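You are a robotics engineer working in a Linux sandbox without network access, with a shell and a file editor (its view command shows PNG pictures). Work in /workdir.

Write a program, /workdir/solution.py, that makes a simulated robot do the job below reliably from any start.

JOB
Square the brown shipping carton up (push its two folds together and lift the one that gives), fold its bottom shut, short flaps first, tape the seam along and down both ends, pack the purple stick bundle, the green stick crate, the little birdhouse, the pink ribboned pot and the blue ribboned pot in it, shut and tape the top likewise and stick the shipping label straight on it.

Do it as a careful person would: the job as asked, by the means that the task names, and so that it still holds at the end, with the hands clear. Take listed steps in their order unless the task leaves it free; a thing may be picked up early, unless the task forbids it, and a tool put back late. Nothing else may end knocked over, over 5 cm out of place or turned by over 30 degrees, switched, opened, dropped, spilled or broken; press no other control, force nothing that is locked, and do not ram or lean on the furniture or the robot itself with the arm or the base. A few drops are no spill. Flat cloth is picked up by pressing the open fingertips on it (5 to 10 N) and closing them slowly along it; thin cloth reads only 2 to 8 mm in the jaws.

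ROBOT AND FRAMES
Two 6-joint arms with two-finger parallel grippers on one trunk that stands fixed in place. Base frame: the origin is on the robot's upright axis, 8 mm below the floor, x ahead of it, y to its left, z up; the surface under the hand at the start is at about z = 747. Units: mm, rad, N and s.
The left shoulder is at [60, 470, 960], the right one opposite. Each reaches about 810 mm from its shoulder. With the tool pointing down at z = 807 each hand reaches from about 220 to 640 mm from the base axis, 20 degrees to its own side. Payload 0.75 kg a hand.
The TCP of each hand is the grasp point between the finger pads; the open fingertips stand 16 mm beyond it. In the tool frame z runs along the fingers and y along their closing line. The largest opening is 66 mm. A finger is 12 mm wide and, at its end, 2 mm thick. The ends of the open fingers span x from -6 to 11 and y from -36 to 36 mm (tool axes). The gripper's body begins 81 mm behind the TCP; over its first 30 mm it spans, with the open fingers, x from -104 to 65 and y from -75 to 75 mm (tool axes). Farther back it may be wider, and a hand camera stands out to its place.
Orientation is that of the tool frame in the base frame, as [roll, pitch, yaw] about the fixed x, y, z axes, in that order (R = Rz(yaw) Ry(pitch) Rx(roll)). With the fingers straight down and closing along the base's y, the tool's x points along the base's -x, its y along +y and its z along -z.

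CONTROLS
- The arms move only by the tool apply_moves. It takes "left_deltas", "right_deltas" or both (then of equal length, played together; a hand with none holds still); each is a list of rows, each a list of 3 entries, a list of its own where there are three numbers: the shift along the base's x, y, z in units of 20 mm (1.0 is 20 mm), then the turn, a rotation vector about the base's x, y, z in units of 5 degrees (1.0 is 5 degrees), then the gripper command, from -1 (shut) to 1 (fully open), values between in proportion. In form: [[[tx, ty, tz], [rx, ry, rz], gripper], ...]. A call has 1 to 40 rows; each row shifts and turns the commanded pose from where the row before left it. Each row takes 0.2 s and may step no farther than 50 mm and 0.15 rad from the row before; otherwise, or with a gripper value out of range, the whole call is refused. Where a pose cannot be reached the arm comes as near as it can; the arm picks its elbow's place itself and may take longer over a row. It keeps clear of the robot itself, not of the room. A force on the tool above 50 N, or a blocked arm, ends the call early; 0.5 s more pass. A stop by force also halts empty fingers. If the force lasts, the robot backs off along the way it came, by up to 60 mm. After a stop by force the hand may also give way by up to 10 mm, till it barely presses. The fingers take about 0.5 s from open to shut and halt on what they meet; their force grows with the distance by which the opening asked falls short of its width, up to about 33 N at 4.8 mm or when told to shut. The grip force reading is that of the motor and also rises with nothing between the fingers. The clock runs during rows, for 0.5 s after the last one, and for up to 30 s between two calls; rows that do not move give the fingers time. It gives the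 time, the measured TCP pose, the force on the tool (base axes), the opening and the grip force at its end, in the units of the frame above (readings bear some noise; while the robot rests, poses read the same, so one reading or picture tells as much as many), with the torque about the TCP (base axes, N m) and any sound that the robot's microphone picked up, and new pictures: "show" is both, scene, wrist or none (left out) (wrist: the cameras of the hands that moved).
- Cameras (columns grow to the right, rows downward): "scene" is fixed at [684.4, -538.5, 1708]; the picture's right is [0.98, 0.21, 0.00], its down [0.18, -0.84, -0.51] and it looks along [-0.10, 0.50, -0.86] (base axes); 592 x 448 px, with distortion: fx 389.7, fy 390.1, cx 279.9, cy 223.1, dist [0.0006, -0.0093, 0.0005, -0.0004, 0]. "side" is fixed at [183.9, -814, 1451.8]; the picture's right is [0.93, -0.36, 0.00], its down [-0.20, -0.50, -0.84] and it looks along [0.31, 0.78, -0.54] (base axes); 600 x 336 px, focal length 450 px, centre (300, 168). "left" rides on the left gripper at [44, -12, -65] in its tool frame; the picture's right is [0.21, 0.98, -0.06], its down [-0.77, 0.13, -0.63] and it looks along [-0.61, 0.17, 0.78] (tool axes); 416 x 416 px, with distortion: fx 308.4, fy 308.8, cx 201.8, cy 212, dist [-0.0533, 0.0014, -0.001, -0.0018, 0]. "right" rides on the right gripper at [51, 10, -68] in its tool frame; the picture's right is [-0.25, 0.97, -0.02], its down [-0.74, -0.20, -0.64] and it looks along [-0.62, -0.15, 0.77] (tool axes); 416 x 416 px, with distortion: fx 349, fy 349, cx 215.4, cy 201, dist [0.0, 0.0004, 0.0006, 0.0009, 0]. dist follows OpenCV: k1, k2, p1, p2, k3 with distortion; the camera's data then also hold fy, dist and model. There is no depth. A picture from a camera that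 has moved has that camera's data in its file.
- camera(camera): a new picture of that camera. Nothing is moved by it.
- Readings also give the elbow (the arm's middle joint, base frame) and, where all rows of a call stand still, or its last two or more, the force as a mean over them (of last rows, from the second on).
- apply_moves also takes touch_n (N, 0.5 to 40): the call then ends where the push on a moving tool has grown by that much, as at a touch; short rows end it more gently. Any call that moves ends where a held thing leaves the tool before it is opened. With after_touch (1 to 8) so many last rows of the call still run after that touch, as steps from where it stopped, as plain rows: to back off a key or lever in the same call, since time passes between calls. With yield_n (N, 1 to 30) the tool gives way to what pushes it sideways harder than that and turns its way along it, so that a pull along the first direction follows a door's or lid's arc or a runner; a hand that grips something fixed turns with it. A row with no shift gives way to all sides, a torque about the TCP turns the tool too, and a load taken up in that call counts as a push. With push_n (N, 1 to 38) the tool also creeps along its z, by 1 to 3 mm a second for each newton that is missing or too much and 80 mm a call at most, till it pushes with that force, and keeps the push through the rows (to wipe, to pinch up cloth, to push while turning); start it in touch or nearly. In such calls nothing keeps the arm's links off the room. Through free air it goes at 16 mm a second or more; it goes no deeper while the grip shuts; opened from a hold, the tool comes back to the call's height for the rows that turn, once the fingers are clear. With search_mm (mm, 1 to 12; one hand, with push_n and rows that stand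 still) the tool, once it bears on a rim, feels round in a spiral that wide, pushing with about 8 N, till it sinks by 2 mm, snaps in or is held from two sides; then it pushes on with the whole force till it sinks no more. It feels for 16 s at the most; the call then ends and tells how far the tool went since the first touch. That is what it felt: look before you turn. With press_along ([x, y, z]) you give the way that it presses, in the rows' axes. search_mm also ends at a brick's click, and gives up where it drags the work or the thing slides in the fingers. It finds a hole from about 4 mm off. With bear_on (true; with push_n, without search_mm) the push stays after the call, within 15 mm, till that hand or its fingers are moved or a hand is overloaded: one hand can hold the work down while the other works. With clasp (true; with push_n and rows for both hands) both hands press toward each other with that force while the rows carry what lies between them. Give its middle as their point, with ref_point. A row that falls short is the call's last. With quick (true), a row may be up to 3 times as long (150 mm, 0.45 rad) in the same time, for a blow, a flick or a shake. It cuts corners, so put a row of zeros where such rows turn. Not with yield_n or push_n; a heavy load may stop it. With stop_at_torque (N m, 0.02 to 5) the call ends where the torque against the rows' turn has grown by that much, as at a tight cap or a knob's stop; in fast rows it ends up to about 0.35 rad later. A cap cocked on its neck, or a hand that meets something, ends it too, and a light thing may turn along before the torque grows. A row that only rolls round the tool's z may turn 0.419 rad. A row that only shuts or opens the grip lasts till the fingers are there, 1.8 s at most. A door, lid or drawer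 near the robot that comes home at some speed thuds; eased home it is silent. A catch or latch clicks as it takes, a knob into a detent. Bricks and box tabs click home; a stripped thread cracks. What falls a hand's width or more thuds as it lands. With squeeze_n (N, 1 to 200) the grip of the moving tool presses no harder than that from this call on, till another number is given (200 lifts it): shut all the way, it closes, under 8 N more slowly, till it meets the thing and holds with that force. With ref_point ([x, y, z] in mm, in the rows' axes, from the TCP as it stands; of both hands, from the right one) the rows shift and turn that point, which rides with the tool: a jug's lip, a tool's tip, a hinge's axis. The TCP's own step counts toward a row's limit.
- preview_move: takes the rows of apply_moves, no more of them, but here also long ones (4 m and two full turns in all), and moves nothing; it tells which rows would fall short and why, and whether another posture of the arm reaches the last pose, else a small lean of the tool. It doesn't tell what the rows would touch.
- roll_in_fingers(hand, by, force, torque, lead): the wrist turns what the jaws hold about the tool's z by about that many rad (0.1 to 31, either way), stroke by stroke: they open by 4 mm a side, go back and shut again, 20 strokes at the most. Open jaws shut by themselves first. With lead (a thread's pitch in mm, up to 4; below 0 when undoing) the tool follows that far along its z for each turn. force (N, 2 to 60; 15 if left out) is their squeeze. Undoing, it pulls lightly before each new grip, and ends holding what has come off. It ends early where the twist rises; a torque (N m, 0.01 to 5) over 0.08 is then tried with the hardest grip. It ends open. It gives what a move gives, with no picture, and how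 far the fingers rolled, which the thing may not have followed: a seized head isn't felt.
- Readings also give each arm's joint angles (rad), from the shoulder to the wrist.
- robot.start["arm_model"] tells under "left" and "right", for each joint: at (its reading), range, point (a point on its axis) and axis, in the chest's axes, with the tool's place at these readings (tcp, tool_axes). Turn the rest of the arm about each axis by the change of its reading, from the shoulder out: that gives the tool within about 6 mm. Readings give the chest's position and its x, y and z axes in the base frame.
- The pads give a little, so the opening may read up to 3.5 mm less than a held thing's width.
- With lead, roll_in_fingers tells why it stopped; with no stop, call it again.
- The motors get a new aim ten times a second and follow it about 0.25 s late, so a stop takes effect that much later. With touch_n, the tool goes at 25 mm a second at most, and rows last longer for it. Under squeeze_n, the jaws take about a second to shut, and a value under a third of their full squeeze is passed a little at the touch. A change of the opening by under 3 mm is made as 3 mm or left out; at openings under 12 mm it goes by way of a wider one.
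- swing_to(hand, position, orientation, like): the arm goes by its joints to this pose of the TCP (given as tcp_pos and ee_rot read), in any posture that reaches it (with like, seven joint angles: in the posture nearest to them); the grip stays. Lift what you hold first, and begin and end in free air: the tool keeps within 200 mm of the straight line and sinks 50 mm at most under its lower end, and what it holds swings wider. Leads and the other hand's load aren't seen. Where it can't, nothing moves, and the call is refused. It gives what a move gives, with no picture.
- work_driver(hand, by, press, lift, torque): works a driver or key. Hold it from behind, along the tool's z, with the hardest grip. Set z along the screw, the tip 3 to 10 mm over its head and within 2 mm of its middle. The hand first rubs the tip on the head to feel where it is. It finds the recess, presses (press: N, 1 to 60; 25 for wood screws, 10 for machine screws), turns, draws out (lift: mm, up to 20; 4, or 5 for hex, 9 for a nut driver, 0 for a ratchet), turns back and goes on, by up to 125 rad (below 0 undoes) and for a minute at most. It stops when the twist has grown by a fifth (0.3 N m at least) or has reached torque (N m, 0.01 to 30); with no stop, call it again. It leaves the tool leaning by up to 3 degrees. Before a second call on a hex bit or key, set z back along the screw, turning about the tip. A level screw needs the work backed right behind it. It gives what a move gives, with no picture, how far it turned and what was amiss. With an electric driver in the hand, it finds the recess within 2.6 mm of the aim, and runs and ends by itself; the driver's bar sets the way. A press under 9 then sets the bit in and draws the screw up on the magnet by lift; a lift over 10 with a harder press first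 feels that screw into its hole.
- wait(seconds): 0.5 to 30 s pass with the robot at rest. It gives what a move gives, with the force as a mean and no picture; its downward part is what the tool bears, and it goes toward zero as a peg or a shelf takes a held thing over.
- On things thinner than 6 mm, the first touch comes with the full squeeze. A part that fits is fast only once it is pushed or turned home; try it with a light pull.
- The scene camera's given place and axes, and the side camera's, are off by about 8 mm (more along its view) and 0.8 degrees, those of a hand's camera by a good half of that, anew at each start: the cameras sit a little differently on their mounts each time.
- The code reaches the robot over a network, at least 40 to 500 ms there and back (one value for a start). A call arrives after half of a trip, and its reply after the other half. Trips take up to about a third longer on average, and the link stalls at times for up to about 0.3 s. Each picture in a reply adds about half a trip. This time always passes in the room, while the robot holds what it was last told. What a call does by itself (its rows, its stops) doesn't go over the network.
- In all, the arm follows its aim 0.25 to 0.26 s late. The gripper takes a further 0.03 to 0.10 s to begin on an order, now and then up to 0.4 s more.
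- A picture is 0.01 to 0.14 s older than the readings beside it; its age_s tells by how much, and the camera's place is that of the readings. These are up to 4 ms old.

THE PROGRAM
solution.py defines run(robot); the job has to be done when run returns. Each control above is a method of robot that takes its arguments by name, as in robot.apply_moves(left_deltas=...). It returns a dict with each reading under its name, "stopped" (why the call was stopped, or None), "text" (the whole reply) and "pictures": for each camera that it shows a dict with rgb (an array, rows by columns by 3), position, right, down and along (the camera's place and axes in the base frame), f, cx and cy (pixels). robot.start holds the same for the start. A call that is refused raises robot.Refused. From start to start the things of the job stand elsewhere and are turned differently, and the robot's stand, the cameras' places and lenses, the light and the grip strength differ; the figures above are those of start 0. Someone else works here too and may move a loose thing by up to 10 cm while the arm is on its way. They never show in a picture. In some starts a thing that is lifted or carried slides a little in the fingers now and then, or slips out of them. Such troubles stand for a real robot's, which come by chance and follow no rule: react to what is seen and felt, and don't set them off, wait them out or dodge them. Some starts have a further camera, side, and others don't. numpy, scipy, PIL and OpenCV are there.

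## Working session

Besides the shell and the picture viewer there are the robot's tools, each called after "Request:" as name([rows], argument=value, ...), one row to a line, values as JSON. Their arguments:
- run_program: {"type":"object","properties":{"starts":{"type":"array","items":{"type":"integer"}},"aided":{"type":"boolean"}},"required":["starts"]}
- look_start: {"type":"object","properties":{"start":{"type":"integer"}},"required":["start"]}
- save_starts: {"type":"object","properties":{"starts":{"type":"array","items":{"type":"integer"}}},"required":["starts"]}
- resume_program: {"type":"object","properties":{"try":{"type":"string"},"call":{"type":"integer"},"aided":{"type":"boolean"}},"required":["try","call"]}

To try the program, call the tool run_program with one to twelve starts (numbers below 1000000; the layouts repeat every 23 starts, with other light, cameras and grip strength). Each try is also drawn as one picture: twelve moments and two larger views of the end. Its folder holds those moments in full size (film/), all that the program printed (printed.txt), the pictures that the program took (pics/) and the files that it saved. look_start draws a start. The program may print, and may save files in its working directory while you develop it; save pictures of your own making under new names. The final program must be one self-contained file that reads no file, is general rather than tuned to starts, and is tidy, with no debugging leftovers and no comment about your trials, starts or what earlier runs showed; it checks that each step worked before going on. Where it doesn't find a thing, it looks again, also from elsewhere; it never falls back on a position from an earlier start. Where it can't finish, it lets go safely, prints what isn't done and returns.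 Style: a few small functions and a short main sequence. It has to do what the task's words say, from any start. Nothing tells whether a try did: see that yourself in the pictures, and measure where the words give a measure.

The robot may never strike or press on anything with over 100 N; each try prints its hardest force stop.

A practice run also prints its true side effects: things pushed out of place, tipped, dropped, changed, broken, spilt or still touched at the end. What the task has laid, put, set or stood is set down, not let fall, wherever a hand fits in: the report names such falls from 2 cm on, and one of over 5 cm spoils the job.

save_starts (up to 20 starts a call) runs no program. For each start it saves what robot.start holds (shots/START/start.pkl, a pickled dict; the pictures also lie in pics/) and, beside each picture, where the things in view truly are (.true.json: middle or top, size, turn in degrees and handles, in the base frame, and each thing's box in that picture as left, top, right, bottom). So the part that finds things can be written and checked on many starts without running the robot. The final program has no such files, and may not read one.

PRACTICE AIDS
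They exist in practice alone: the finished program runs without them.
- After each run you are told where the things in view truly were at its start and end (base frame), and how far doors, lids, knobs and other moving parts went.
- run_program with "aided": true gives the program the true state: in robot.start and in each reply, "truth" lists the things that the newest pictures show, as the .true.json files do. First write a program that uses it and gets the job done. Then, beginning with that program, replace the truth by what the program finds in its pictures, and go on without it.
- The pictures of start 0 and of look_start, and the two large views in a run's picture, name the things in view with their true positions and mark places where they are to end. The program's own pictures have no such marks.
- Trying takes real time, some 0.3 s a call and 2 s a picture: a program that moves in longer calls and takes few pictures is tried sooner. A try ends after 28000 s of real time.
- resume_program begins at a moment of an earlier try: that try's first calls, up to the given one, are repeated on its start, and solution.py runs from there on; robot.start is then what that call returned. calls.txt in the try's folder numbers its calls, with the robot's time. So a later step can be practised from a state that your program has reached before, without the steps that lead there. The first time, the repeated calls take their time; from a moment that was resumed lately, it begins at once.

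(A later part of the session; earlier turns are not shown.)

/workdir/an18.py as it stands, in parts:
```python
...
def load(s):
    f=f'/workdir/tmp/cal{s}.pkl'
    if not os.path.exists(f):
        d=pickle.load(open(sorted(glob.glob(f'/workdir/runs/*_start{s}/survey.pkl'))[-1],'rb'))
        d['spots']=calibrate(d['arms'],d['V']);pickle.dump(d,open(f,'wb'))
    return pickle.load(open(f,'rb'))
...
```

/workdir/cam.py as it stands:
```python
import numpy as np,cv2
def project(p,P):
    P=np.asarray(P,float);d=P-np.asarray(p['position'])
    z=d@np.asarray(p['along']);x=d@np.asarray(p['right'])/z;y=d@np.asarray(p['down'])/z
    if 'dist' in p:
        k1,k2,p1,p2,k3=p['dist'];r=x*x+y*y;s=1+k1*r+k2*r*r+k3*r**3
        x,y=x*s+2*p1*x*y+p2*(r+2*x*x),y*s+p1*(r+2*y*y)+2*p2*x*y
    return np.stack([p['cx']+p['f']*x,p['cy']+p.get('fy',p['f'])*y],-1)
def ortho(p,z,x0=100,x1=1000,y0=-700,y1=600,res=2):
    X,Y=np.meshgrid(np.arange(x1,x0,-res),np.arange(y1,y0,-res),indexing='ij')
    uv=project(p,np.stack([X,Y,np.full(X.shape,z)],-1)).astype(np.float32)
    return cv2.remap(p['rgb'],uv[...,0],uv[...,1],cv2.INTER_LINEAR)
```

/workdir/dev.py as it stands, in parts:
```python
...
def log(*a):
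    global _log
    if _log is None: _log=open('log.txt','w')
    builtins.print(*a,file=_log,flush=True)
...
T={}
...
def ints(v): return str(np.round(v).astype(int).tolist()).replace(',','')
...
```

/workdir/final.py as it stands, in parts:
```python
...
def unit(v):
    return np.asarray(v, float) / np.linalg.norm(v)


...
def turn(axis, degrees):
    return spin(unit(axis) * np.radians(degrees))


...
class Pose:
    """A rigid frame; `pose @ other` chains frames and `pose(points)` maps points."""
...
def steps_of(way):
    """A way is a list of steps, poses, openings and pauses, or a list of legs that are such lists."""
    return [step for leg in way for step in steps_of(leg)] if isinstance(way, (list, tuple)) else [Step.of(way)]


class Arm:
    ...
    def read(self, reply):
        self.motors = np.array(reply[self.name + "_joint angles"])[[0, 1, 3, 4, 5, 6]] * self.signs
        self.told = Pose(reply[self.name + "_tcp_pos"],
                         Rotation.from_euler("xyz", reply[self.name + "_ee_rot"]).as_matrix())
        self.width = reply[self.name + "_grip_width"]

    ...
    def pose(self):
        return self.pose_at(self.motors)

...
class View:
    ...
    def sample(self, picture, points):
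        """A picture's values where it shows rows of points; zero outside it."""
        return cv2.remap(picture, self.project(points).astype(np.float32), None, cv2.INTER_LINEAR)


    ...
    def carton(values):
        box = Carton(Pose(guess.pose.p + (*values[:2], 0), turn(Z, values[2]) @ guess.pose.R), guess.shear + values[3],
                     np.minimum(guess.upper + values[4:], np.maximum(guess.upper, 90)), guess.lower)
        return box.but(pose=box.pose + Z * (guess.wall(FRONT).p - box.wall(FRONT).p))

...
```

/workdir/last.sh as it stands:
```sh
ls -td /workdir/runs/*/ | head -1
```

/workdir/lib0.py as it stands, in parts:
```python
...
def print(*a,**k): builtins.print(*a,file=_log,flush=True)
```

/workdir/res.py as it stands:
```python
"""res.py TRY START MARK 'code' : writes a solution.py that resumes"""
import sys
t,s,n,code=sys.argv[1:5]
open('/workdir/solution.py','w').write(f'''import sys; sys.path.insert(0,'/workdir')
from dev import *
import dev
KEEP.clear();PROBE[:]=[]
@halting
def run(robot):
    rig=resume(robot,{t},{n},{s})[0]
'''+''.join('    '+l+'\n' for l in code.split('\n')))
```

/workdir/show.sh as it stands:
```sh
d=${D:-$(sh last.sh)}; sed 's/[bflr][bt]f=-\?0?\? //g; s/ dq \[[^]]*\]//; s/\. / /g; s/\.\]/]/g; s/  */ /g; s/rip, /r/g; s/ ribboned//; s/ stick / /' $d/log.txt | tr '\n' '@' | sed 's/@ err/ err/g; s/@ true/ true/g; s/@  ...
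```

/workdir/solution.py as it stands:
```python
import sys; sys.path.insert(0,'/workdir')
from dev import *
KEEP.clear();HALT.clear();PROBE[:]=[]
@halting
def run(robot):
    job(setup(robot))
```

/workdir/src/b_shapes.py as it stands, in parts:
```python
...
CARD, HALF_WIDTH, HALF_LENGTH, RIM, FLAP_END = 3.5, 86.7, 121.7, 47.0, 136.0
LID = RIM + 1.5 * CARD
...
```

```bash
cd /workdir && cat src/h_fold.py; cat src/m_main.py
```

```text
# ---------------------------------------------------------------- folding the flaps

SLANTS, SPREAD = (0, 15, -15, 30, -30), -38


def on_flap(box, side, roll, angle, opening, lean=0, force=0, slant=0, along=0, reach=73):
    """A step with the outer fingertip on a flap; the hand leans outward, and is slanted along the hinge."""
    flap = box.flap(side, angle)
    R = box.wall(side).R @ turn(Y, lean) @ turn(X, -slant) @ axes(-Z, y=X * roll)
    finger = pad(roll, max(opening, CARD)) + X * roll * np.clip(slant / 6, -6, 6)
    return Step(placed(finger, flap((CARD / 2, along, reach)), R), opening, -flap.R[:, 0] * force)


def shifted(step, shift, opening=None):
    return Step(step.to + shift, step.grip if opening is None else opening)


def astride(box, side, step, opening):
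    """The steps that set open jaws over a flap's edge and bring it to a step made for an upright flap."""
    away = box.flap(side, box.upper[side])(Z * 80) - box.flap(side, 0)(Z * 80)
    return [shifted(step, shift, opening) for shift in (away + Z * 45, away * (1, 1, 1.6), away * (0.5, 0.5, 1.3), 0)]


def spreading(box, side, slant, roll):
    """The way of a hand that bends a flap outward from within."""
    def push(angle, force):
        flap = box.flap(side, angle)
        R = box.wall(side).R @ turn(X, -slant) @ axes(-Z, y=X * roll)
        return Step(placed(pad(roll, CARD), flap((-CARD / 2, 0, 66)), R), 0, flap.R[:, 0] * force)

    first, last = push(box.upper[side] + 16, 0), push(-25, 0)
    return [[shifted(first, Z * 60), first, push(0, 1), push(-20, 2), push(-40, 3), push(-60, 3), push(-80, 4)],
            [push(-55, 1), last, shifted(last, Z * 70)]]


def gathering(box, side, slant, roll):
    """The way of a hand that stands a spread flap up again, leaning out just enough for its neighbours."""
    upright = on_flap(box, side, roll, 0, 0, slant=slant)
    return [[astride(box, side, upright, 45), on_flap(box, side, roll, 8, 45, 0, 3, slant)],
            [shifted(upright, 0, 45), shifted(upright, Z * 50, 45)]]


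def tucking(found, box, side, slant, roll):
    """The way of a hand that pinches a short flap, squares the tube at its place, folds the flap in and leaves."""
    rows = [(0, 0, 0, 0), (15, 0, 0, 0), (17, 30, 0, 2), (28, 34, 3, 3), (45, 34, 10, 4), (65, 26, 20, 5),
            (85, 16, 27, 5), (103, 16, 25, 6), (95, 16, 25, 5), (70, 16, 20, 0)]
    *tuck, ease = [on_flap(box, side, roll, *row, np.interp(row[0], (25, 85), (slant, 0))) for row in rows]
    return [[astride(found, side, on_flap(found, side, roll, 0, 0, slant=slant), 45), SHUTTING], tuck,
            [ease, shifted(on_flap(box, side, roll, 50, 16, 20, 0, slant), Z * 62)]]


def closing_back(box, slant):
    """The way of a hand that holds the left flap down with one finger while its jaws bend the back flap over it,
    and then shuts that flap until its open jaws stand across the seam, a fingertip on each long flap."""
    def fork(angle, opening, reach, force=0):
        grip = placed(TIP, vec(0, 86, reach), turn(X, -slant) @ axes(-Z, y=X))
        return Step(box.flap(BACK, angle) @ grip, opening, -Z * force)

    def push(angle, reach, lean=0, force=0, opening=OPEN):
        return on_flap(box, BACK, 1, angle, opening, lean, force, slant, 62, reach)

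    shut = [push(8, 62), [push(angle, 66 - angle / 8, 6, 3 + angle / 12) for angle in (25, 45, 60, 75, 88)], push(90, 54, 0, 24)]
    if is_tucked(box):
        return [shifted(shut[0], Z * 50), shut]
    return [[fork(0, 56, 108), fork(0, 56, 50), fork(0, 56, 5, 5), fork(0, 14, 5, 5),
             fork(22, 11, 6, 5), fork(38, 11, 14, 5), fork(54, 6, 15, 5)],
            [push(15, 12, -20, 0, 20), push(5, 14), shut]]


def is_tucked(box):
    """Tells whether the short flaps lie under a long one that has been shut and has sprung back."""
    return min(*box.upper[[LEFT, RIGHT]], box.upper[[BACK, FRONT]].max()) > 35


def closing_front(box, roll):
    """The way of a hand that pushes the front flap shut, opposite the other hand, bears on it and leaves."""
    def push(angle, force):
        return on_flap(box, FRONT, roll, angle, 0, 35, force, 25, -22, 62)

    shut = [push(angle, np.interp(angle, (-5, 15, 90), (0, 4.5, 10))) for angle in np.linspace(box.upper[FRONT] - 17, 90, 8)]
    return [[shifted(shut[0], box.pose.R @ (-25, 0, 50)), *shut, push(90, 18)], [push(90, 0), shifted(push(90, 0), Z * 80)]]


def approach_flaps(rig, sides, make, slants=SLANTS):
    """Brings each hand to the start of a way for its flap; returns the legs of both ways in pairs."""
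    ways = {arm: rig.choose(arm, (make(side, *style) for style in product(slants, ROLLS)), ("carton", "other arm"))
            for arm, side in zip(rig.arms, sides)}
    reach_carton(rig, ways)
    return zip(*ways.values())


def bend_flaps(rig, sides, make, slants, angle):
    """Works two opposite flaps, after which they should rest at about this angle."""
    box = rig.carton
    rig.bound_for = box.but(upper=np.where(np.isin(range(4), sides), angle, box.upper))
    for leg in approach_flaps(rig, sides, partial(make, box), slants):
        rig.both(leg, speed=70)
    park(rig, *rig.arms)
    see_carton(rig, rig.bound_for, rig.arms)


def tuck_in(rig):
    """Folds the short flaps in with the carton at its place; returns the way by which the right hand can leave its flap."""
    if rig.carton.upper[[BACK, FRONT]].max() > 8:
        bend_flaps(rig, (BACK, FRONT), spreading, (38, 45), SPREAD)
    if rig.carton.upper[[BACK, FRONT]].min() < -22:
        bend_flaps(rig, (BACK, FRONT), gathering, (35, 45), -10)
    box = rig.carton.but(pose=place_for(rig, rig.carton), shear=0)
    rig.bound_for = box.but(upper=(47, 55, 47, 55))
    pinch, tuck, (leave_left, leave_right) = approach_flaps(rig, (LEFT, RIGHT), partial(tucking, rig.carton, box))
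    rig.both(pinch, speed=60);log('   pinch',rig.left.width,rig.right.width)
    expect(min(arm.width for arm in rig.arms) > 1, "the fingers missed a short flap")
    rig.both(tuck, speed=60);probe(rig,'tucked')
    rig.go(rig.left, leave_left)
    see_carton(rig, box.but(upper=box.upper * (1, 0, 1, 0) + (0, 55, 0, 95)), [rig.left], (0, 1, 1, 1, 0))
    expect(rig.carton.upper[LEFT] > 25, "the short flaps are not folded in")
    return leave_right


def fold_shut(rig):
    """Folds the upper flaps shut, the short ones first; the left hand stays on the seam."""
    left, right = rig.arms
    leave_flap = () if is_tucked(rig.carton) else tuck_in(rig)
    box = rig.carton
    fork, shut_back = back = rig.choose(left, (closing_back(box, slant) for slant in (58, 64, 52, 68, 48)), ("carton", "other arm"), 22)
    rig.travel({left: back})
    rig.go(left, fork, speed=60);probe(rig,'fork')
    rig.go(right, leave_flap)
    shut_front, leave = front = rig.choose(right, (closing_front(box, roll) for roll in ROLLS), ("carton",))
    rig.travel({right: front})
    braced(rig, right, shut_front, speed=60);probe(rig,'front')
    expect(apart(right.pose, right.goal) < 25, "the front flap jams")
    braced(rig, left, shut_back, speed=60)
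    rig.go(right, leave);probe(rig,'shut')
    see_shut(rig, [right])


def see_shut(rig, arms):
    views = see_carton(rig, rig.carton.but(upper=SHUT), arms, (0, 1, 0, 1, 0))
    expect(rig.carton.upper.min() > 75, "the long flaps are not shut")
    return views


# ---------------------------------------------------------------- the job

def seal(rig):
    """Shuts and tapes the upper end of the carton; flaps that some tape holds shut are only taped anew."""
    if rig.carton.upper.min() > 75:
        step_aside(rig)
    else:
        fold_shut(rig)
    tape_seam(rig, rig.carton.bulk()[0].filling() if rig.packed else turning_space(rig))


def tidy_up(rig):
    """Takes the hands away; if the carton has kept the gun from its own place, that is seen to first."""
    box = rig.carton
    if apart(rig.things["tape gun"], rig.gun_home) > 35:
        if clearance(box.bulk()[0].filling(), solids("tape gun", rig.gun_home)) < 20:
            rig.bound_for = box.but(pose=box.pose + Y * 110)
            way = drawing(rig, rig.left, Z * LID, box.pose, rig.bound_for.pose)
            reach_carton(rig, {rig.left: way})
            rig.go(rig.left, way, speed=50)
            see_carton(rig, rig.bound_for, rig.arms)
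        pick_up(rig, rig.right, "tape gun", holds("tape gun", 0)[1:])
        hoist(rig, rig.right)
        set_down(rig, rig.right, rig.gun_home)
    park(rig, *rig.arms)


JOB = [("finding the things", take_stock), ("making room", make_room), ("squaring the carton", square_up),
       ("standing it up", stand_up), ("shutting and taping its bottom", seal), ("turning it over", turn_over),
       ("packing it", pack), ("shutting and taping its top", seal), ("sticking the label on", stick_label),
       ("putting the gun back", tidy_up)]


def let_go(rig, arms):
    """Puts back what these hands hold and takes them clear of everything."""
    for arm in arms:
        with suppress(Trouble):
            if arm.held not in rig.things:
                arm.unload()
                rig.go(arm, Step(arm.aim, min(arm.width + 15, OPEN)), None)
            rig.go(arm, arm.goal @ Pose(-Z * 30) + Z * 70, speed=60)
    for arm in reversed(arms):
        with suppress(Trouble):
            if arm.held:
                set_down(rig, arm, rig.things[arm.held])
            park(rig, arm)


def persist(rig, step, arms, tries=4):
    """Does a step; after a mishap these hands get clear, find the carton anew and try again."""
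    for attempt in range(1, tries + 1):
        try:
            expect(not any(arm.held for arm in arms), "a hand could not put its load down")
            if attempt > 1 and rig.carton:
                see_carton(rig, rig.carton, arms, (rig.carton.shear != 0, 1, 1, 1, 1), [rig.bound_for])
            return step(rig)
        except Trouble:
            trouble_log(rig)
            let_go(rig, arms)
            if attempt == tries:
                raise


def run(robot):
    rig = Rig(robot)
    for k, (_, step) in enumerate(JOB):
        try:
            persist(rig, step, rig.arms)
        except Trouble as trouble:
            print(f"Stopped, as {trouble}. Not done: {', '.join(what for what, _ in JOB[k:])}.")
            return
    print("The carton is packed, taped and labelled.")
```

```bash
cd /workdir && cat >> dev.py <<'E'
def tape_watch():
    """logs the true carton and roller after each braced step with the gun"""
    g=globals();old=g['braced']
    def braced(rig,arm,way,*a,**pace):
        if arm.held!='tape gun': return old(rig,arm,way,*a,**pace)
        for step in steps_of(way):
            old(rig,arm,step,*a,**pace);rig.robot.camera(camera='scene');B=rig.carton.pose.inv;G=T['gauge']['g'];c=T['carton'];u=T['red tape gun']
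            P=(rig.right.pose@GUN_GRIP.inv).inv;cc,h=P(np.array([u['centre'],u['handles'][0]])+G);d=cc-h
            log('     w',rig.robot.n,'roller',ints(B(arm.pose(arm.contact))-Z*LID),'gun',ints(cc),'dip %.0f sw %.0f'%(np.degrees(np.arctan2(d[2],d[0])),np.degrees(np.arctan2(d[1],d[0]))-10.4),
                'box',ints(B(c['centre']+G)),c.get('yaw'),c.get('tilt'),c['n']==rig.robot.n,'left',ints(B(rig.left.pose.p)-Z*LID),'F',*[ints(B.R@rig.robot.last[a.name+'_contact_force']) for a in rig.arms],'ff',*[ints(B.R@a.force) for a in rig.arms])
    g['braced']=braced
E
python3 res.py 106 50 348 "tape_watch();MOST[0]=0;job(rig,4,5)"
```

```text
(no output)
```

Request:
resume_program(try="106_start50", call=348, aided=true)

```text
start 50: the program ran to its end; ended at 1112 s after 165 calls; force stops 0; side effects: none; picture: runs/107_start50/film.png
truly, at the start (base frame, mm): brown shipping carton middle [439.0, -19.0, 734.0], turned -89.0 degrees; purple stick bundle middle [437.0, 184.0, 744.0], turned 126.0 degrees; brown shipping carton inside top [394.0, -19.0, 821.0], turned -89.0 degrees; green stick crate middle [398.0, 299.0, 748.0], turned 15.0 degrees; little birdhouse middle [543.0, 166.0, 763.0], turned 143.0 degrees; pink ribboned pot middle [657.0, 174.0, 763.0], turned -171.0 degrees; blue ribboned pot middle [551.0, 295.0, 763.0], turned -49.0 degrees; shipping label middle [634.0, -390.0, 807.0], turned -94.0 degrees; brown shipping carton left bottom flap middle [348.0, 16.0, 741.0], turned to 0.0 degrees (shut 90.0, open 0.0); brown shipping carton left wall middle [438.0, 17.0, 741.0], turned to 2.0 degrees (shut 90.0, open 0.0); brown shipping carton front bottom flap middle [345.0, -20.0, 734.0], turned to 0.0 degrees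 (shut 90.0, open 0.0); brown shipping carton back bottom flap middle [347.0, -190.0, 744.0], turned to 0.0 degrees (shut 90.0, open 0.0); brown shipping carton left top flap middle [528.0, 18.0, 741.0], turned to 0.0 degrees (shut 90.0, open 0.0); brown shipping carton right bottom flap middle [351.0, -225.0, 737.0], turned to -0.0 degrees (shut 90.0, open 0.0); brown shipping carton front top flap middle [532.0, -17.0, 734.0], turned to 0.0 degrees (shut 90.0, open 0.0); brown shipping carton back wall middle [441.0, -188.0, 744.0], turned to 178.0 degrees (shut 90.0, open 0.0)
truly, at the end (base frame, mm): brown shipping carton middle [353.0, -99.0, 869.0], turned -43.0 degrees; purple stick bundle middle [435.0, 210.0, 744.0], turned -169.0 degrees; brown shipping carton inside top [412.0, -35.0, 913.0], turned -43.0 degrees; green stick crate middle [398.0, 299.0, 748.0], turned 15.0 degrees; little birdhouse middle [560.0, 167.0, 763.0], turned 143.0 degrees; pink ribboned pot middle [657.0, 174.0, 763.0], turned -171.0 degrees; blue ribboned pot middle [551.0, 295.0, 763.0], turned -49.0 degrees; shipping label middle [634.0, -390.0, 807.0], turned -94.0 degrees; brown shipping carton left bottom flap middle [354.0, 18.0, 915.0], turned to 90.0 degrees (shut 90.0, open 0.0); brown shipping carton front bottom flap middle [382.0, -67.0, 919.0], turned to 90.2 degrees (shut 90.0, open 0.0); brown shipping carton left wall middle [323.0, 47.0, 869.0], turned to 89.4 degrees (shut 90.0, open 0.0); brown shipping carton back bottom flap middle [443.0, -4.0, 919.0], turned to 90.3 degrees (shut 90.0, open 0.0); brown shipping carton right bottom flap middle [471.0, -88.0, 915.0], turned to 90.0 degrees (shut 90.0, open 0.0); brown shipping carton back wall middle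 [472.0, 28.0, 869.0], turned to 90.6 degrees (shut 90.0, open 0.0); brown shipping carton right wall middle [502.0, -118.0, 869.0], turned to 89.4 degrees (shut 90.0, open 0.0); brown shipping carton left top flap middle [323.0, 47.0, 779.0], turned to 0.0 degrees (shut 90.0, open 0.0)
truly, parts that move: brown shipping carton left bottom flap turns from 90 (shut) to 0 (open) degrees: 0 at the start, -0.2 to 97.8 on the way, 90 at the end; brown shipping carton left wall turns from 90 (shut) to 0 (open) degrees: 2 at the start, 2 to 90.7 on the way, 89.4 at the end; brown shipping carton front bottom flap turns from 90 (shut) to 0 (open) degrees: 0 at the start, 0 to 90.3 on the way, 90.2 at the end; brown shipping carton back bottom flap turns from 90 (shut) to 0 (open) degrees: 0 at the start, -3.3 to 90.3 on the way, 90.3 at the end; brown shipping carton left top flap turns from 90 (shut) to 0 (open) degrees: 0 at the start, 0 to 0 on the way, 0 at the end; brown shipping carton right bottom flap turns from 90 (shut) to 0 (open) degrees: -0 at the start, -0.1 to 103.4 on the way, 90 at the end; brown shipping carton front top flap turns from 90 (shut) to 0 (open) degrees: 0 at the start, 0 to 2.9 on the way, 1.9 at the end; brown shipping carton back wall turns from 90 (shut) to 0 (open) degrees: 178 at the start, 89.3 to 178 on the way, 90.6 at the end
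```

```bash
cd /workdir && sh show.sh | cut -c1-220
```

```text
356 near 0.96
 pinch 2.3 2.5
367 box [381 -29 871] moved [1 -1] -1 shear 0 [0 57 -2 95] 0.98 2 true lbf=51 rbf=99 bw=91 walls off [3 -5 -1] [1 -4 -1] [0 -1 -1] [2 -2 -1]
405 box [413 -30 871] moved [32 0] 16 shear 0 [90 90 90 90] 0.98 2 true ftf=3 bw=91 walls off [1 1 -1] [-1 1 -1] [-1 2 -1]
409 saw tape gun [424 -383 764] -15 0.88 err [-1 2]
 lag [-0.1 0.6 1.5]
416 grip tape gun right 21.6
 gun True centre [2 -2 -6] dip -2 swing -0
 w 426 roller [-3 -185 31] gun [2 -2 -6] dip -2 sw -0 box [-88 0 1] -43.0 90 True left [-1 99 11] F [-1 -6 30] [16 -12 -6] ff [0 0 -24] [0 0 0]
 w 428 roller [-3 -176 -38] gun [2 -1 -4] dip -2 sw -0 box [-88 0 1] -43.0 90 True left [-1 99 11] F [-1 -6 31] [3 -1 2] ff [0 0 -24] [0 0 0]
 w 430 roller [-4 -150 -37] gun [2 -1 -4] dip -2 sw 0 box [-88 0 1] -43.0 90 True left [-1 99 11] F [-1 -6 31] [15 -11 -12] ff [0 0 -24] [0 0 0] ~ rip
 w 432 roller [-4 -132 -36] gun [1 0 -4] dip -2 sw 4 box [-88 0 1] -43.0 90 True left [0 99 11] F [1 2 28] [13 -14 -11] ff [0 -6 -24] [0 6 0]
 w 434 roller [-2 -128 -2] gun [1 1 -5] dip -2 sw 5 box [-88 0 1] -43.0 90 True left [0 99 11] F [1 5 27] [0 -4 -15] ff [0 -6 -24] [0 6 2]
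 roller [-2 -128 -2] ~ rip
 w 436 roller [-3 -126 30] gun [4 -1 -5] dip -1 sw 0 box [-88 0 1] -43.0 90 True left [-2 99 12] F [-1 -2 28] [0 1 -13] ff [0 0 -24] [0 0 2]
 w 438 roller [-3 -101 28] gun [3 -1 -5] dip -2 sw 0 box [-88 0 1] -43.0 90 True left [-2 100 12] F [-2 0 28] [15 -9 -8] ff [0 -1 -24] [0 1 1] ~ rip
 w 440 roller [-5 -100 15] gun [4 -2 -4] dip -2 sw -1 box [-88 0 1] -43.0 90 True left [-2 100 12] F [-1 1 27] [3 -2 6] ff [0 -1 -24] [0 1 -6] ~ rrrip
 w 442 roller [-8 -42 15] gun [4 -1 -4] dip -1 sw -2 box [-88 0 1] -43.0 90 True left [-1 99 12] F [-1 -6 31] [10 -3 0] ff [0 -2 -24] [0 2 -7]
 roller [-8 -42 15] ~ rrip
 w 444 roller [-9 22 15] gun [4 -1 -4] dip -0 sw -2 box [-88 0 1] -43.0 90 True left [-1 99 12] F [-1 -6 32] [-1 -2 2] ff [0 -2 -24] [0 2 -7]
 roller [-9 22 15] ~ rrip
 w 451 roller [-4 74 16] gun [3 1 -5] dip -0 sw -0 box [-87 1 1] -43.0 90 True left [62 49 15] F [0 -4 23] [-10 -6 6] ff [0 -2 -20] [0 2 -7] ~ rrip
 w 453 roller [-6 123 10] gun [1 4 -5] dip -0 sw 3 box [-87 1 1] -43.0 90 True left [62 49 15] F [1 -7 24] [-11 -9 2] ff [0 -2 -20] [0 2 -6]
 w 455 roller [-6 140 8] gun [3 1 -6] dip -0 sw -1 box [-87 1 1] -43.0 90 True left [62 49 15] F [0 -4 24] [-13 -12 -3] ff [0 -2 -20] [0 2 0]
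 w 457 roller [-7 157 5] gun [3 2 -5] dip 1 sw -1 box [-87 1 1] -43.0 90 True left [62 49 15] F [1 -5 24] [-14 -13 -4] ff [0 -2 -20] [0 2 0]
 roller [-7 157 5]
 w 459 roller [-4 152 -11] gun [3 2 -5] dip 0 sw -1 box [-87 1 1] -43.0 90 True left [62 49 15] F [2 -13 25] [0 -2 1] ff [0 0 -20] [0 0 -1]
 w 461 roller [-4 128 -14] gun [4 0 -5] dip 1 sw -5 box [-87 -1 1] -43.0 90 True left [60 51 15] F [1 -8 24] [13 16 -9] ff [0 6 -20] [0 -6 -1]
 roller [-4 128 -14]
 w 463 roller [-7 150 -15] gun [3 0 -5] dip 1 sw -5 box [-87 -1 1] -43.0 90 True left [60 50 15] F [0 -8 24] [-11 -12 -3] ff [0 0 -20] [0 0 -2]
 w 465 roller [-4 123 -14] gun [6 -1 -5] dip 0 sw -7 box [-87 -1 1] -43.0 90 True left [58 52 15] F [2 -16 27] [15 16 -9] ff [0 9 -20] [0 -9 -2]
 roller [-4 123 -14]
 w 467 roller [-7 150 -16] gun [5 -1 -6] dip -0 sw -7 box [-87 -1 1] -43.0 90 True left [59 51 15] F [0 -1 24] [-13 -12 -2] ff [0 0 -20] [0 0 -2] ~ rip
 w 469 roller [-3 115 -15] gun [6 -4 -5] dip -0 sw -10 box [-87 -2 1] -43.0 90 True left [57 53 15] F [2 -15 27] [15 16 -9] ff [0 12 -20] [0 -12 -2]
 roller [-3 115 -15] ~ rip
 w 471 roller [-2 114 -22] gun [7 -4 -5] dip 0 sw -11 box [-87 -2 1] -43.0 90 True left [57 53 15] F [2 -17 27] [0 5 1] ff [0 12 -20] [0 -12 -2]
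 w 473 roller [-2 112 -26] gun [7 -6 -5] dip 0 sw -11 box [-87 -2 1] -43.0 90 True left [57 53 15] F [2 -16 28] [3 6 2] ff [0 12 -20] [0 -12 -2]
 w 475 roller [-2 112 -30] gun [7 -5 -5] dip 0 sw -11 box [-87 -2 1] -43.0 90 True left [57 53 15] F [2 -17 27] [2 7 1] ff [0 12 -20] [0 -12 -2]
 w 477 roller [-2 112 -34] gun [6 -5 -5] dip 0 sw -11 box [-87 -2 1] -43.0 90 True left [57 53 15] F [2 -17 28] [4 6 1] ff [0 12 -20] [0 -12 -2]
 end [2 112 -34]
 w 479 roller [-5 151 -34] gun [6 -3 -5] dip 0 sw -7 box [-87 -2 1] -43.0 90 True left [59 52 15] F [0 5 23] [-1 -2 -12] ff [0 0 -20] [0 0 0]
 w 481 roller [-5 157 24] gun [7 0 -5] dip 0 sw -3 box [-87 -2 1] -43.0 90 True left [59 52 15] F [-1 5 24] [10 8 -8] ff [0 0 -20] [0 0 0] ~ snap
 w 483 roller [-4 162 80] gun [7 1 -5] dip 1 sw -2 box [-87 -2 1] -43.0 90 True left [59 52 15] F [-1 6 23] [0 1 -13] ff [0 0 -20] [0 0 0]
 gun True centre [6 1 -5] dip 1 swing -2
back [0 -17] -21
498 saw tape gun [431 -395 764] -15 0.89 err [2 0]
513 box [416 -33 871] moved [3 -3] 0 shear 0 [86 90 85 90] 0.96 4 true bw=91 walls off [2 -2 -1] [0 -2 -1] [-1 -1 -1] [1 -1 -1]
tints [67 67 66 34 31 57 53]
== mark 513 4 shutting and taping its bottom 346s clock 1111
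```

```bash
cd /workdir && sed -n 1,32p src/e_sight.py | cut -c1-200; grep -n 'GUN_GRIP =' src/*.py; cat zoom.py; ls runs/107_start50/pics | tail -45 | tr '\n' ' '; grep -h -o '"name": "red tape gun"[^}]*' shots/0/pics/*scene.true.json | head -1
```

```text
# ---------------------------------------------------------------- finding things

# Colours by the logarithms of red and of blue over green.
COLOURS = {"grey": (0, 0), "table": (-0.22, 0.13), "pale": (0.05, -0.15), "brown": (0.2, -0.3), "purple": (0.6, 0.75), "green": (-0.42, -0.7),
           "pink": (0.95, 0.47), "blue": (-0.75, 0.58), "red": (0.78, -0.05)}
SHADES = [*COLOURS, "white", "dark"]
CARDBOARD = "brown or pale, maybe purple green pink blue"


def balance(camera, views):
    """Takes a camera's grey from its own fingers, the only part of its pictures that is always dark."""
    pictures = np.array([view.rgb for view in views if view.camera is camera])
    brightest = pictures.max((0, 3))
    fingers = ndimage.binary_erosion(brightest < cv2.threshold(brightest, 0, 1, cv2.THRESH_OTSU)[0], iterations=5)
    camera.grey = pictures[:, fingers].mean((0, 1))


@lru_cache(64)
def classified(view):
    """Each pixel's place in the list of shades; the camera's own fingers count as dark."""
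    rgb = (cv2.GaussianBlur(view.rgb, (0, 0), 0.6) / view.camera.grey + 0.03).astype(np.float32)
    tint = np.log(rgb[..., ::2] / rgb[..., 1:2])
    nearest = np.argmin([((tint - colour) ** 2).sum(-1) for colour in COLOURS.values()], 0)
    dark = ndimage.binary_opening((nearest == 0) & (rgb[..., 1] < 1.9), iterations=2)
    white = cv2.morphologyEx(np.uint8((nearest <= 1) & (rgb[..., 0] > 2.6)), cv2.MORPH_CLOSE, np.ones((7, 7)))
    tool = view.camera.arm.pose_at(view.motors)
    fingers = silhouette(view, [tool(finger_points(view.opening, side)[:30]) for side in (1, -1)])
    return np.select([fingers > 0, white > 0, dark], [SHADES.index(shade) for shade in ("dark", "white", "dark")], nearest)


src/f_carry.py:10:GUN_GRIP = placed(TIP, vec(-31, -17, -6), axes(-Z, X))
"""zoom.py cam radius x y z [calls...]: crops of the newest try about a point"""
import sys,glob,pickle,subprocess,os,numpy as np,cv2
from cam import project
d=os.environ.get('D') or subprocess.getoutput('sh last.sh');cam=sys.argv[1];r=float(sys.argv[2]);P=np.array(sys.argv[3:6],float);out=[]
for c in cam.split(','):
  for f in sorted(glob.glob(d+f'/c*_{c}.pkl'),key=lambda f:int(f.split('/c')[-1].split('_')[0])):
    n=f.split('/c')[-1].split('_')[0]
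    if sys.argv[6:] and str(int(n)) not in sys.argv[6:]: continue
    p=pickle.load(open(f,'rb'))['pic'];u,v=project(p,P);s=200/(r*p['f']/np.linalg.norm(P-p['position']))
    im=cv2.warpAffine(p['rgb'][...,::-1],np.array([[s,0,200-s*u],[0,s,200-s*v]]),(400,400),flags=cv2.INTER_CUBIC);cv2.putText(im,n,(3,14),0,.5,(0,255,255));out.append(im)
k=min(4,len(out));out+=[out[0]*0]*(-len(out)%k)
cv2.imwrite('tmp/m.png',np.vstack([np.hstack(out[i:i+k]) for i in range(0,len(out),k)]))
502_scene.png 504_scene.json 504_scene.png 506_scene.json 506_scene.png 508_scene.json 508_scene.png 510_scene.json 510_scene.png 512_scene.json 512_scene.png 514_scene.json 514_scene.png 516_scene.json 516_scene.png 518_scene.json 518_scene.png 520_scene.json 520_scene.png 522_scene.json 522_scene.png 524_scene.json 524_scene.png 526_scene.json 526_scene.png 528_scene.json 528_scene.png 530_scene.json 530_scene.png 532_scene.json 532_scene.png 534_scene.json 534_scene.png 535_right.json 535_right.png 549_right.json 549_right.png 552_left.json 552_left.png 558_left.json 558_left.png 562_right.json 562_right.png 565_right.json 565_right.png 
```

```bash
cd /workdir && grep -n -A3 '"tape gun": ' src/*.py | cut -c1-220; python3 - <<'E'
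import cv2,numpy as np
ims=[]
for n in (486,488,506,510,514,530):
    im=cv2.imread(f'runs/107_start50/pics/{n}_scene.png')
    if im is None: im=cv2.imread(f'runs/107_start50/pics/{n-1}_scene.png')
    ims.append(cv2.resize(im[70:250,130:330],None,fx=3,fy=3,interpolation=cv2.INTER_CUBIC))
cv2.imwrite('tmp/a.png',np.vstack([np.hstack(ims[:3]),np.hstack(ims[3:])]))
E
```

```text
src/e_sight.py:112:    "tape gun": Thing("red or pink", [disc(36, 8.5, 24, 37.4), grid((-151, -25), (-28, -8), (-12, 12))], 360,
src/e_sight.py-113-                      [Block(Pose((36, 8.5, 0)), (110, 110, 56), 55), Block(Pose((-88, -18, 0)), (126, 24, 30)),
src/e_sight.py-114-                       Block(level(112, -33, 0, -32), (92, 36, 56), 12)], (16, 28), 29, 0.3),
src/e_sight.py-115-    "label": Thing("white, maybe pale", [grid((-56, 56), (-37, 37), (0,))], 180,
--
src/f_carry.py:12:LEAD_INS = {"tape gun": vec(-18, 0, 80), "label": vec(-45, 0, 2)}
src/f_carry.py-13-
src/f_carry.py-14-
src/f_carry.py-15-def pad(side, opening=OPEN):[ WARN:0@0.009] global loadsave.cpp:275 findDecoder imread_('runs/107_start50/pics/486_scene.png'): can't open/read file: check file path/integrity
[ WARN:0@0.023] global loadsave.cpp:275 findDecoder imread_('runs/107_start50/pics/488_scene.png'): can't open/read file: check file path/integrity
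```

View /workdir/tmp/a.png

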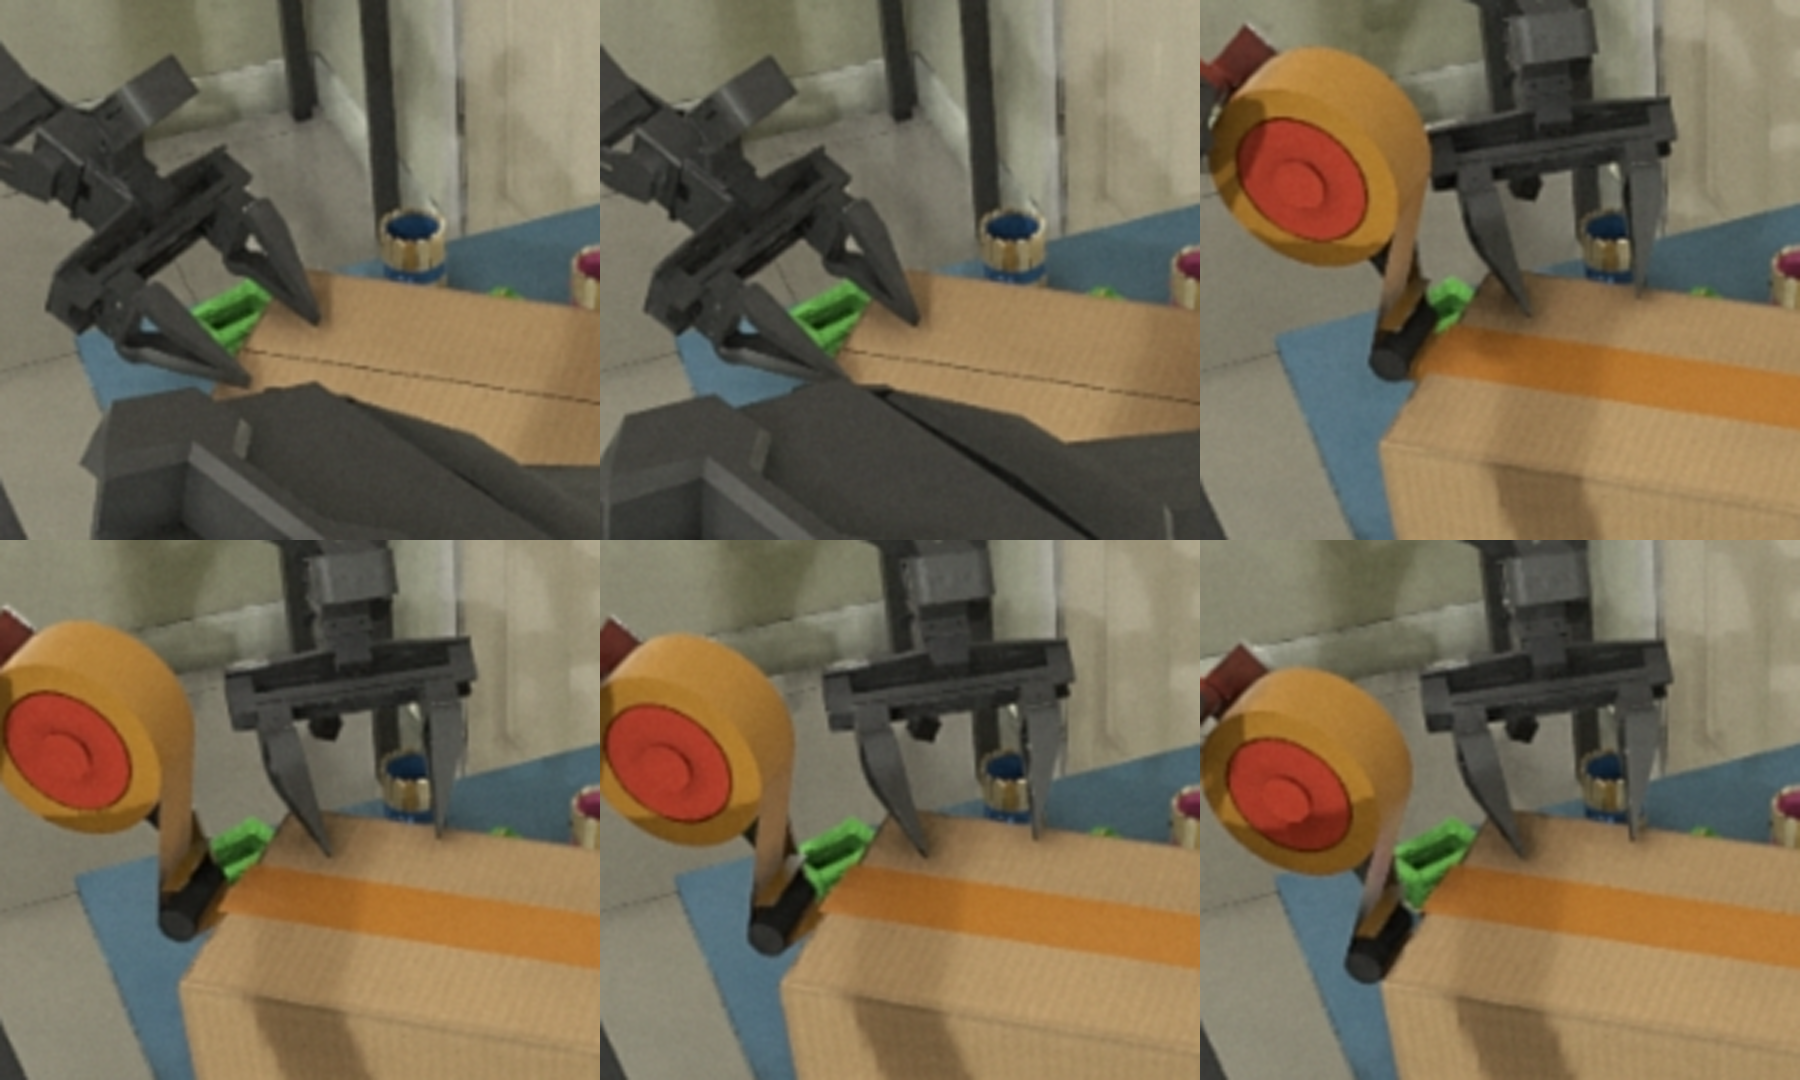

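```bash
cd /workdir && cat > tails.py <<'E'
from dev import *
import re,glob,pickle,sys
def tails(views,box):
    out=[]
    for end in (-1,1):
        spot=box.pose@Pose((0,end*(HALF_LENGTH+2),LID),turn(X,-90*end))
        v=max(views,key=lambda v:unit(v.pose.p-spot.p)@spot.R[:,2])
        P=np.array([[(x,end*(HALF_LENGTH+2),LID-z) for x in range(-50,51)] for z in range(0,100)],float)
        t=np.log(v.sample(v.rgb,box.pose(P)).astype(float)+1)@(1,-1,0)
        p=ndimage.uniform_filter1d(t[:,35:66].mean(1)-(t[:,:18].mean(1)+t[:,-18:].mean(1))/2,3)
        k=12+np.argmax(np.r_[p[12:]<0.06,True]);out.append(int(k))
    return out
for t in sys.argv[1:]:
  for d in sorted(glob.glob(f'runs/{t}_start*')):
    L=open(d+'/log.txt').read().split('\n');r=[]
    for i,l in enumerate(L):
        if 'grip tape gun' in l: r=[]
        if 'roller [' in l and ' w ' not in l or ' end [' in l or 'gun True' in l: r.append(re.search(r'\[.*?\]',l).group(0))
        if l.startswith('tints'):
            n=[int(x.split()[0]) for x in L[i-3:i] if ' box ' in x][-1]
            views,guess,box=pickle.load(open(f'{d}/box{n:04d}.pkl','rb'))
            print(d[5:],n,int(box.pose.p[2]),tails(views,box),r[0],r[1],r[-3],r[-2],r[-1])
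E
python3 tails.py 094 106 107 | awk '$3>840'; grep -n 'LID =\|HALF_LENGTH,.*=' src/b_shapes.py
```

```text
094_start35 430 872 [65, 100] [0 2 -2] [-1 -130 -4] [2 132 -12] [1 129 -36] [3 -1 1]
094_start36 409 884 [40, 37] [0 -1 7] [1 -135 -6] [1 133 -16] [1 133 -34] [-1 -1 1]
094_start37 435 871 [64, 40] [-2 -3 -6] [1 -131 -4] [0 132 -14] [0 131 -33] [3 -3 -7]
094_start38 412 878 [45, 43] [1 1 -3] [0 -135 -5] [-1 136 -19] [0 135 -32] [-1 2 -3]
094_start39 474 878 [42, 43] [-5 -3 -6] [2 -121 6] [1 133 -17] [-1 131 -32] [-4 3 -7]
094_start41 383 875 [42, 47] [-3 -1 0] [1 -133 -2] [0 132 -17] [1 131 -36] [-3 2 -2]
094_start42 437 874 [44, 42] [-5 -2 -4] [-1 -131 -8] [-2 132 -18] [-2 130 -33] [-7 -1 -2]
094_start43 420 883 [61, 63] [-1 -1 -2] [-1 -129 -5] [1 132 -12] [2 129 -35] [4 -3 2]
106_start46 415 885 [45, 65] [2 -1 2] [-4 -132 -5] [-3 135 -14] [-1 134 -36] [-2 -1 -1]
106_start47 429 884 [60, 59] [0 1 0] [-5 -131 -4] [-5 134 -15] [-1 132 -34] [2 0 5]
106_start48 444 873 [45, 75] [-4 -1 1] [-4 -130 -2] [-2 129 -14] [2 127 -35] [2 1 -1]
106_start49 498 887 [66, 64] [0 -4 3] [-4 -133 -6] [-4 134 -17] [1 132 -33] [1 0 0]
106_start50 549 871 [60, 21] [1 -1 -3] [-10 -127 -3] [-10 131 -14] [0 128 -34] [3 1 -4]
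106_start51 458 865 [62, 60] [0 -2 -4] [-4 -135 -6] [-2 132 -15] [3 131 -34] [5 -1 3]
106_start52 685 871 [12, 12] [3 1 -4] [-9 -126 -2] [-9 127 -18] [1 126 -36] [1 3 -5]
106_start53 413 868 [62, 65] [-1 -4 -3] [-4 -132 -4] [-5 132 -12] [0 130 -35] [3 -4 1]
106_start54 497 880 [61, 46] [0 1 -4] [-4 -129 -3] [-3 130 -15] [1 129 -34] [-1 4 -6]
106_start56 440 883 [44, 24] [-3 -4 -4] [-5 -124 4] [2 110 -14] [5 108 -33] [-2 -1 -3]
106_start56 558 883 [43, 45] [-1 -4 -4] [-10 -118 3] [-13 130 -17] [0 131 -33] [-1 -1 -3]
106_start57 401 871 [42, 58] [1 -2 6] [-2 -134 -5] [-5 136 -16] [-1 135 -36] [0 -2 3]
107_start50 513 871 [55, 61] [2 -2 -6] [-2 -128 -2] [-3 115 -15] [2 112 -34] [6 1 -5]
6:CARD, HALF_WIDTH, HALF_LENGTH, RIM, FLAP_END = 3.5, 86.7, 121.7, 47.0, 136.0
7:LID = RIM + 1.5 * CARD
```

```bash
cd /workdir && sed -n '/mark 480/,/mark 5.. trouble/p' runs/106_start52/log.txt | cut -c1-200; grep -n 'tape gun' runs/106_start52/log.txt | cut -c1-150 | head -30; cat src/c_rig.py | sed -n 1,112p
```

```text
== mark 480 3 standing it up 43s clock 889
488 near 0.93
   pinch 2.2 2.4
   unsettled 496 left [1 0 -3] [-1 3 -2 -1 -1] [0 0 -1 -1 5] [0 -1 1 0 3] [0 3 1 2 0]
501 box [381 -34 872] moved [1 -6] -1 shear 0 [-1 58 0 95] 0.97 2
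     true lbf=50 rbf=97 lsr=7 bw=92 walls off [1 -3 -1] [-2 1 -1] [0 -1 -1] [0 -1 -1]
!! STOP call 506 stopped in row 25 (left hand): the held thing left the tool; the commanded pose is now the measured one
537 box [398 -38 872] moved [17 -4] 7 shear 0 [90 90 88 90] 0.99 2
     true bbf=90 lbf=90 fbf=90 rbf=90 lsr=7 btf=3 bw=92 walls off [3 -2 -1] [0 3 -1] [1 1 -1] [1 0 -1]
541 saw tape gun [381 -535 765] -2 0.92 err [0 3]
   lag [ 0.8 -1.3 -0.6]
549 grip tape gun right 21.8
      gun True centre [-2 0 -3] dip -3 swing -0
   roller [-3 -125 -1]
   roller [-3 -113 8]
   roller [-6 -98 9]
TROUBLE no tape comes off the roll ['run_tape83', 'lay_tape58', 'expect_tape47', 'expect23']
== mark 572 trouble
6:163 saw tape gun [385 -517 765] -18 0.94 err [1 3]
15:aside tape gun right [385 -517] to [385 -517] -10
16:166 saw tape gun [387 -519 765] -18 0.98 err [3 1]
18:170 grip tape gun right 21.8
21:TROUBLE the tape gun slipped from the fingers ['make_room93', 'put_aside76', 'hoist128', 'go69', 'move56', 'play37', 'lose46']
24:aside tape gun right [382 -510] to [382 -536] 10
25:183 saw tape gun [339 -508 765] -26 0.98 err [2 2]
26:189 saw+ tape gun [339 -508 765] -26 0.98 err [2 2]
27:192 saw tape gun [339 -509 765] -26 0.99 err [1 1]
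29:196 grip tape gun right 21.8
30:204 saw tape gun [382 -536 765] -2 0.99 err [2 2]
93:541 saw tape gun [381 -535 765] -2 0.92 err [0 3]
95:549 grip tape gun right 21.8
102:585 saw tape gun [379 -531 765] -1 0.91 err [0 4]
105:601 saw tape gun [380 -531 765] -1 0.91 err [0 4]
107:606 grip tape gun right 21.8
126:667 saw tape gun [397 -521 765] -27 0.91 err [0 3]
134:723 saw tape gun [398 -521 765] -27 0.93 err [2 3]
136:728 grip tape gun right 21.8
154:773 saw tape gun [399 -519 765] -27 0.93 err [2 3]
158:789 saw tape gun [399 -519 765] -27 0.93 err [2 3]
160:794 grip tape gun right 21.8
172:827 saw tape gun [404 -521 765] -27 0.91 err [0 3]
175:840 saw tape gun [404 -520 765] -26 0.94 err [1 4]
177:846 grip tape gun right 21.8


# ---------------------------------------------------------------- moving

class Rig:
    """The robot with both arms, moved in true poses, and what it knows of the table."""

    def __init__(self, robot):
        self.robot, self.room, self.things, self.packed, self.heard = robot, {}, {}, {}, []
        self.table = self.flat_place = self.places = self.carton = self.bound_for = self.gun_home = None
        self.sags = deque(SAGS)
        self.left, self.right = self.arms = Arm("left", robot.start), Arm("right", robot.start)

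    def note(self, reply):
        self.heard += re.findall(r"heard:.*", reply["text"])
        for arm in self.arms:
            arm.read(reply)
            arm.sure &= f"{arm.name} hand out of reach" not in reply["text"]
        return reply

    def play(self, tracks):
        """Runs lists of (joint angles, opening, force), one entry a row; an arm without a list keeps its aim."""
        count, done = len(next(iter(tracks.values()))), 0
        tracks = {arm: tracks.get(arm, [arm.row] * count) for arm in self.arms}
        while done < count:
            rows = {arm.name + "_deltas": [arm.rows_to(*entry) for entry in track[done:done + 40]]
                    for arm, track in tracks.items()}
            stopped = self.note(self.robot.apply_moves(**rows))["stopped"]
            if not stopped:
                done += 40
                continue
            for arm in self.arms:
                arm.restart()
            expect("left the tool" in stopped, stopped)
            for arm in self.arms:
                if arm.held and f"{arm.name} hand" in stopped:
                    self.lose(arm)
            done = min(done + int(re.search(r"\d+|$", stopped)[0] or 40) - 1, count - 1)

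    def lose(self, arm):
        name = arm.held
        if name in self.things:
            now = arm.pose @ arm.hold.inv;log('lost at',ints(now.p-self.things[name].p))
            remember(self, name, level(*now.p[:2], self.things[name].p[2], now.yaw))
        arm.unload()
        raise Trouble(f"the {name} slipped from the fingers")

    def move(self, ways, speed=130, rate=32):
        """Leads each arm along its way, step by step in time with the other."""
        tracks = {arm: [arm.row] for arm in ways}
        for stage in zip(*map(steps_of, ways.values())):
            stage = dict(zip(ways, stage))
            seconds = max(arm.seconds(tracks[arm][-1], step, speed, rate) for arm, step in stage.items())
            for arm, step in stage.items():
                tracks[arm] += arm.leg(tracks[arm][-1], step, max(1, int(np.ceil(seconds / ROW_SECONDS - 0.01))))
        self.play(self.smooth(tracks))

    @staticmethod
    def smooth(tracks):
        """Splits the rows that are too long."""
        out = {arm: [] for arm in tracks}
        for k in range(1, len(next(iter(tracks.values())))):
            parts = int(max(stride(t[k - 1][0], t[k][0]) for t in tracks.values())) + 1
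            for arm, t in tracks.items():
                out[arm] += [(q, *t[k][1:]) for q in np.linspace(t[k - 1][0], t[k][0], parts + 1)[1:]]
        return out

    def go(self, arm, *way, **pace):
        self.move({arm: way}, **pace)

    def both(self, ways, **pace):
        self.move(dict(zip(self.arms, ways)), **pace)

    def settle(self, *arms, within=1.5):
        """In free air, trims the commands until the hands are at their aims."""
        for _ in range(4):
            off = [arm for arm in arms if np.linalg.norm(arm.pose.p - arm.goal.p) > within]
            if not off:
                return
            for arm in off:
                arm.correct()
            self.play({arm: [arm.row] for arm in off})
            arms = [arm for arm in arms if arm.sure];settle_log(self,off,_)

    def swing(self, arm, aim, command):
        """Tells the robot an arm's posture and command outright, where rows only tell changes."""
        with suppress(self.robot.Refused):
            self.note(self.robot.swing_to(hand=arm.name, position=command.p.tolist(),
                                          orientation=Rotation.from_matrix(command.R).as_euler("xyz").tolist(),
                                          like=np.insert(aim * arm.signs, 2, 0).tolist()))
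            arm.aim, arm.command, arm.sure = aim, command, True
        if np.abs(arm.motors - aim).max() > 0.25:
            arm.restart()
            raise Trouble(f"the {arm.name} arm does not take the posture that it needs")

    def other(self, arm):
        return self.arms[arm is self.left]

    def blocks(self, arm, without=()):
        """What is in an arm's way."""
        other = self.other(arm)
        room = {**self.room, "other arm": [Cloud(other.body(other.aim, other.grip))]}
        return [block for name, blocks in room.items() if name not in without for block in blocks]

    @staticmethod
    def leeway(arm, way, blocks, needed=-15):
        """The least room along a way, in mm: to the blocks, and to the arm's limits at 100 mm a radian."""
        if np.linalg.norm(steps_of(way)[0].to(-Z * HAND) - arm.mount) > REACH + 15:
            return -np.inf
        least, rows = arm.trace(way)
        if 100 * least < needed:
            return 100 * least - 100
```

```bash
cd /workdir && python3 res.py 106 52 480 "tape_watch();MOST[0]=0;job(rig,4,5)"
```

```text
(no output)
```

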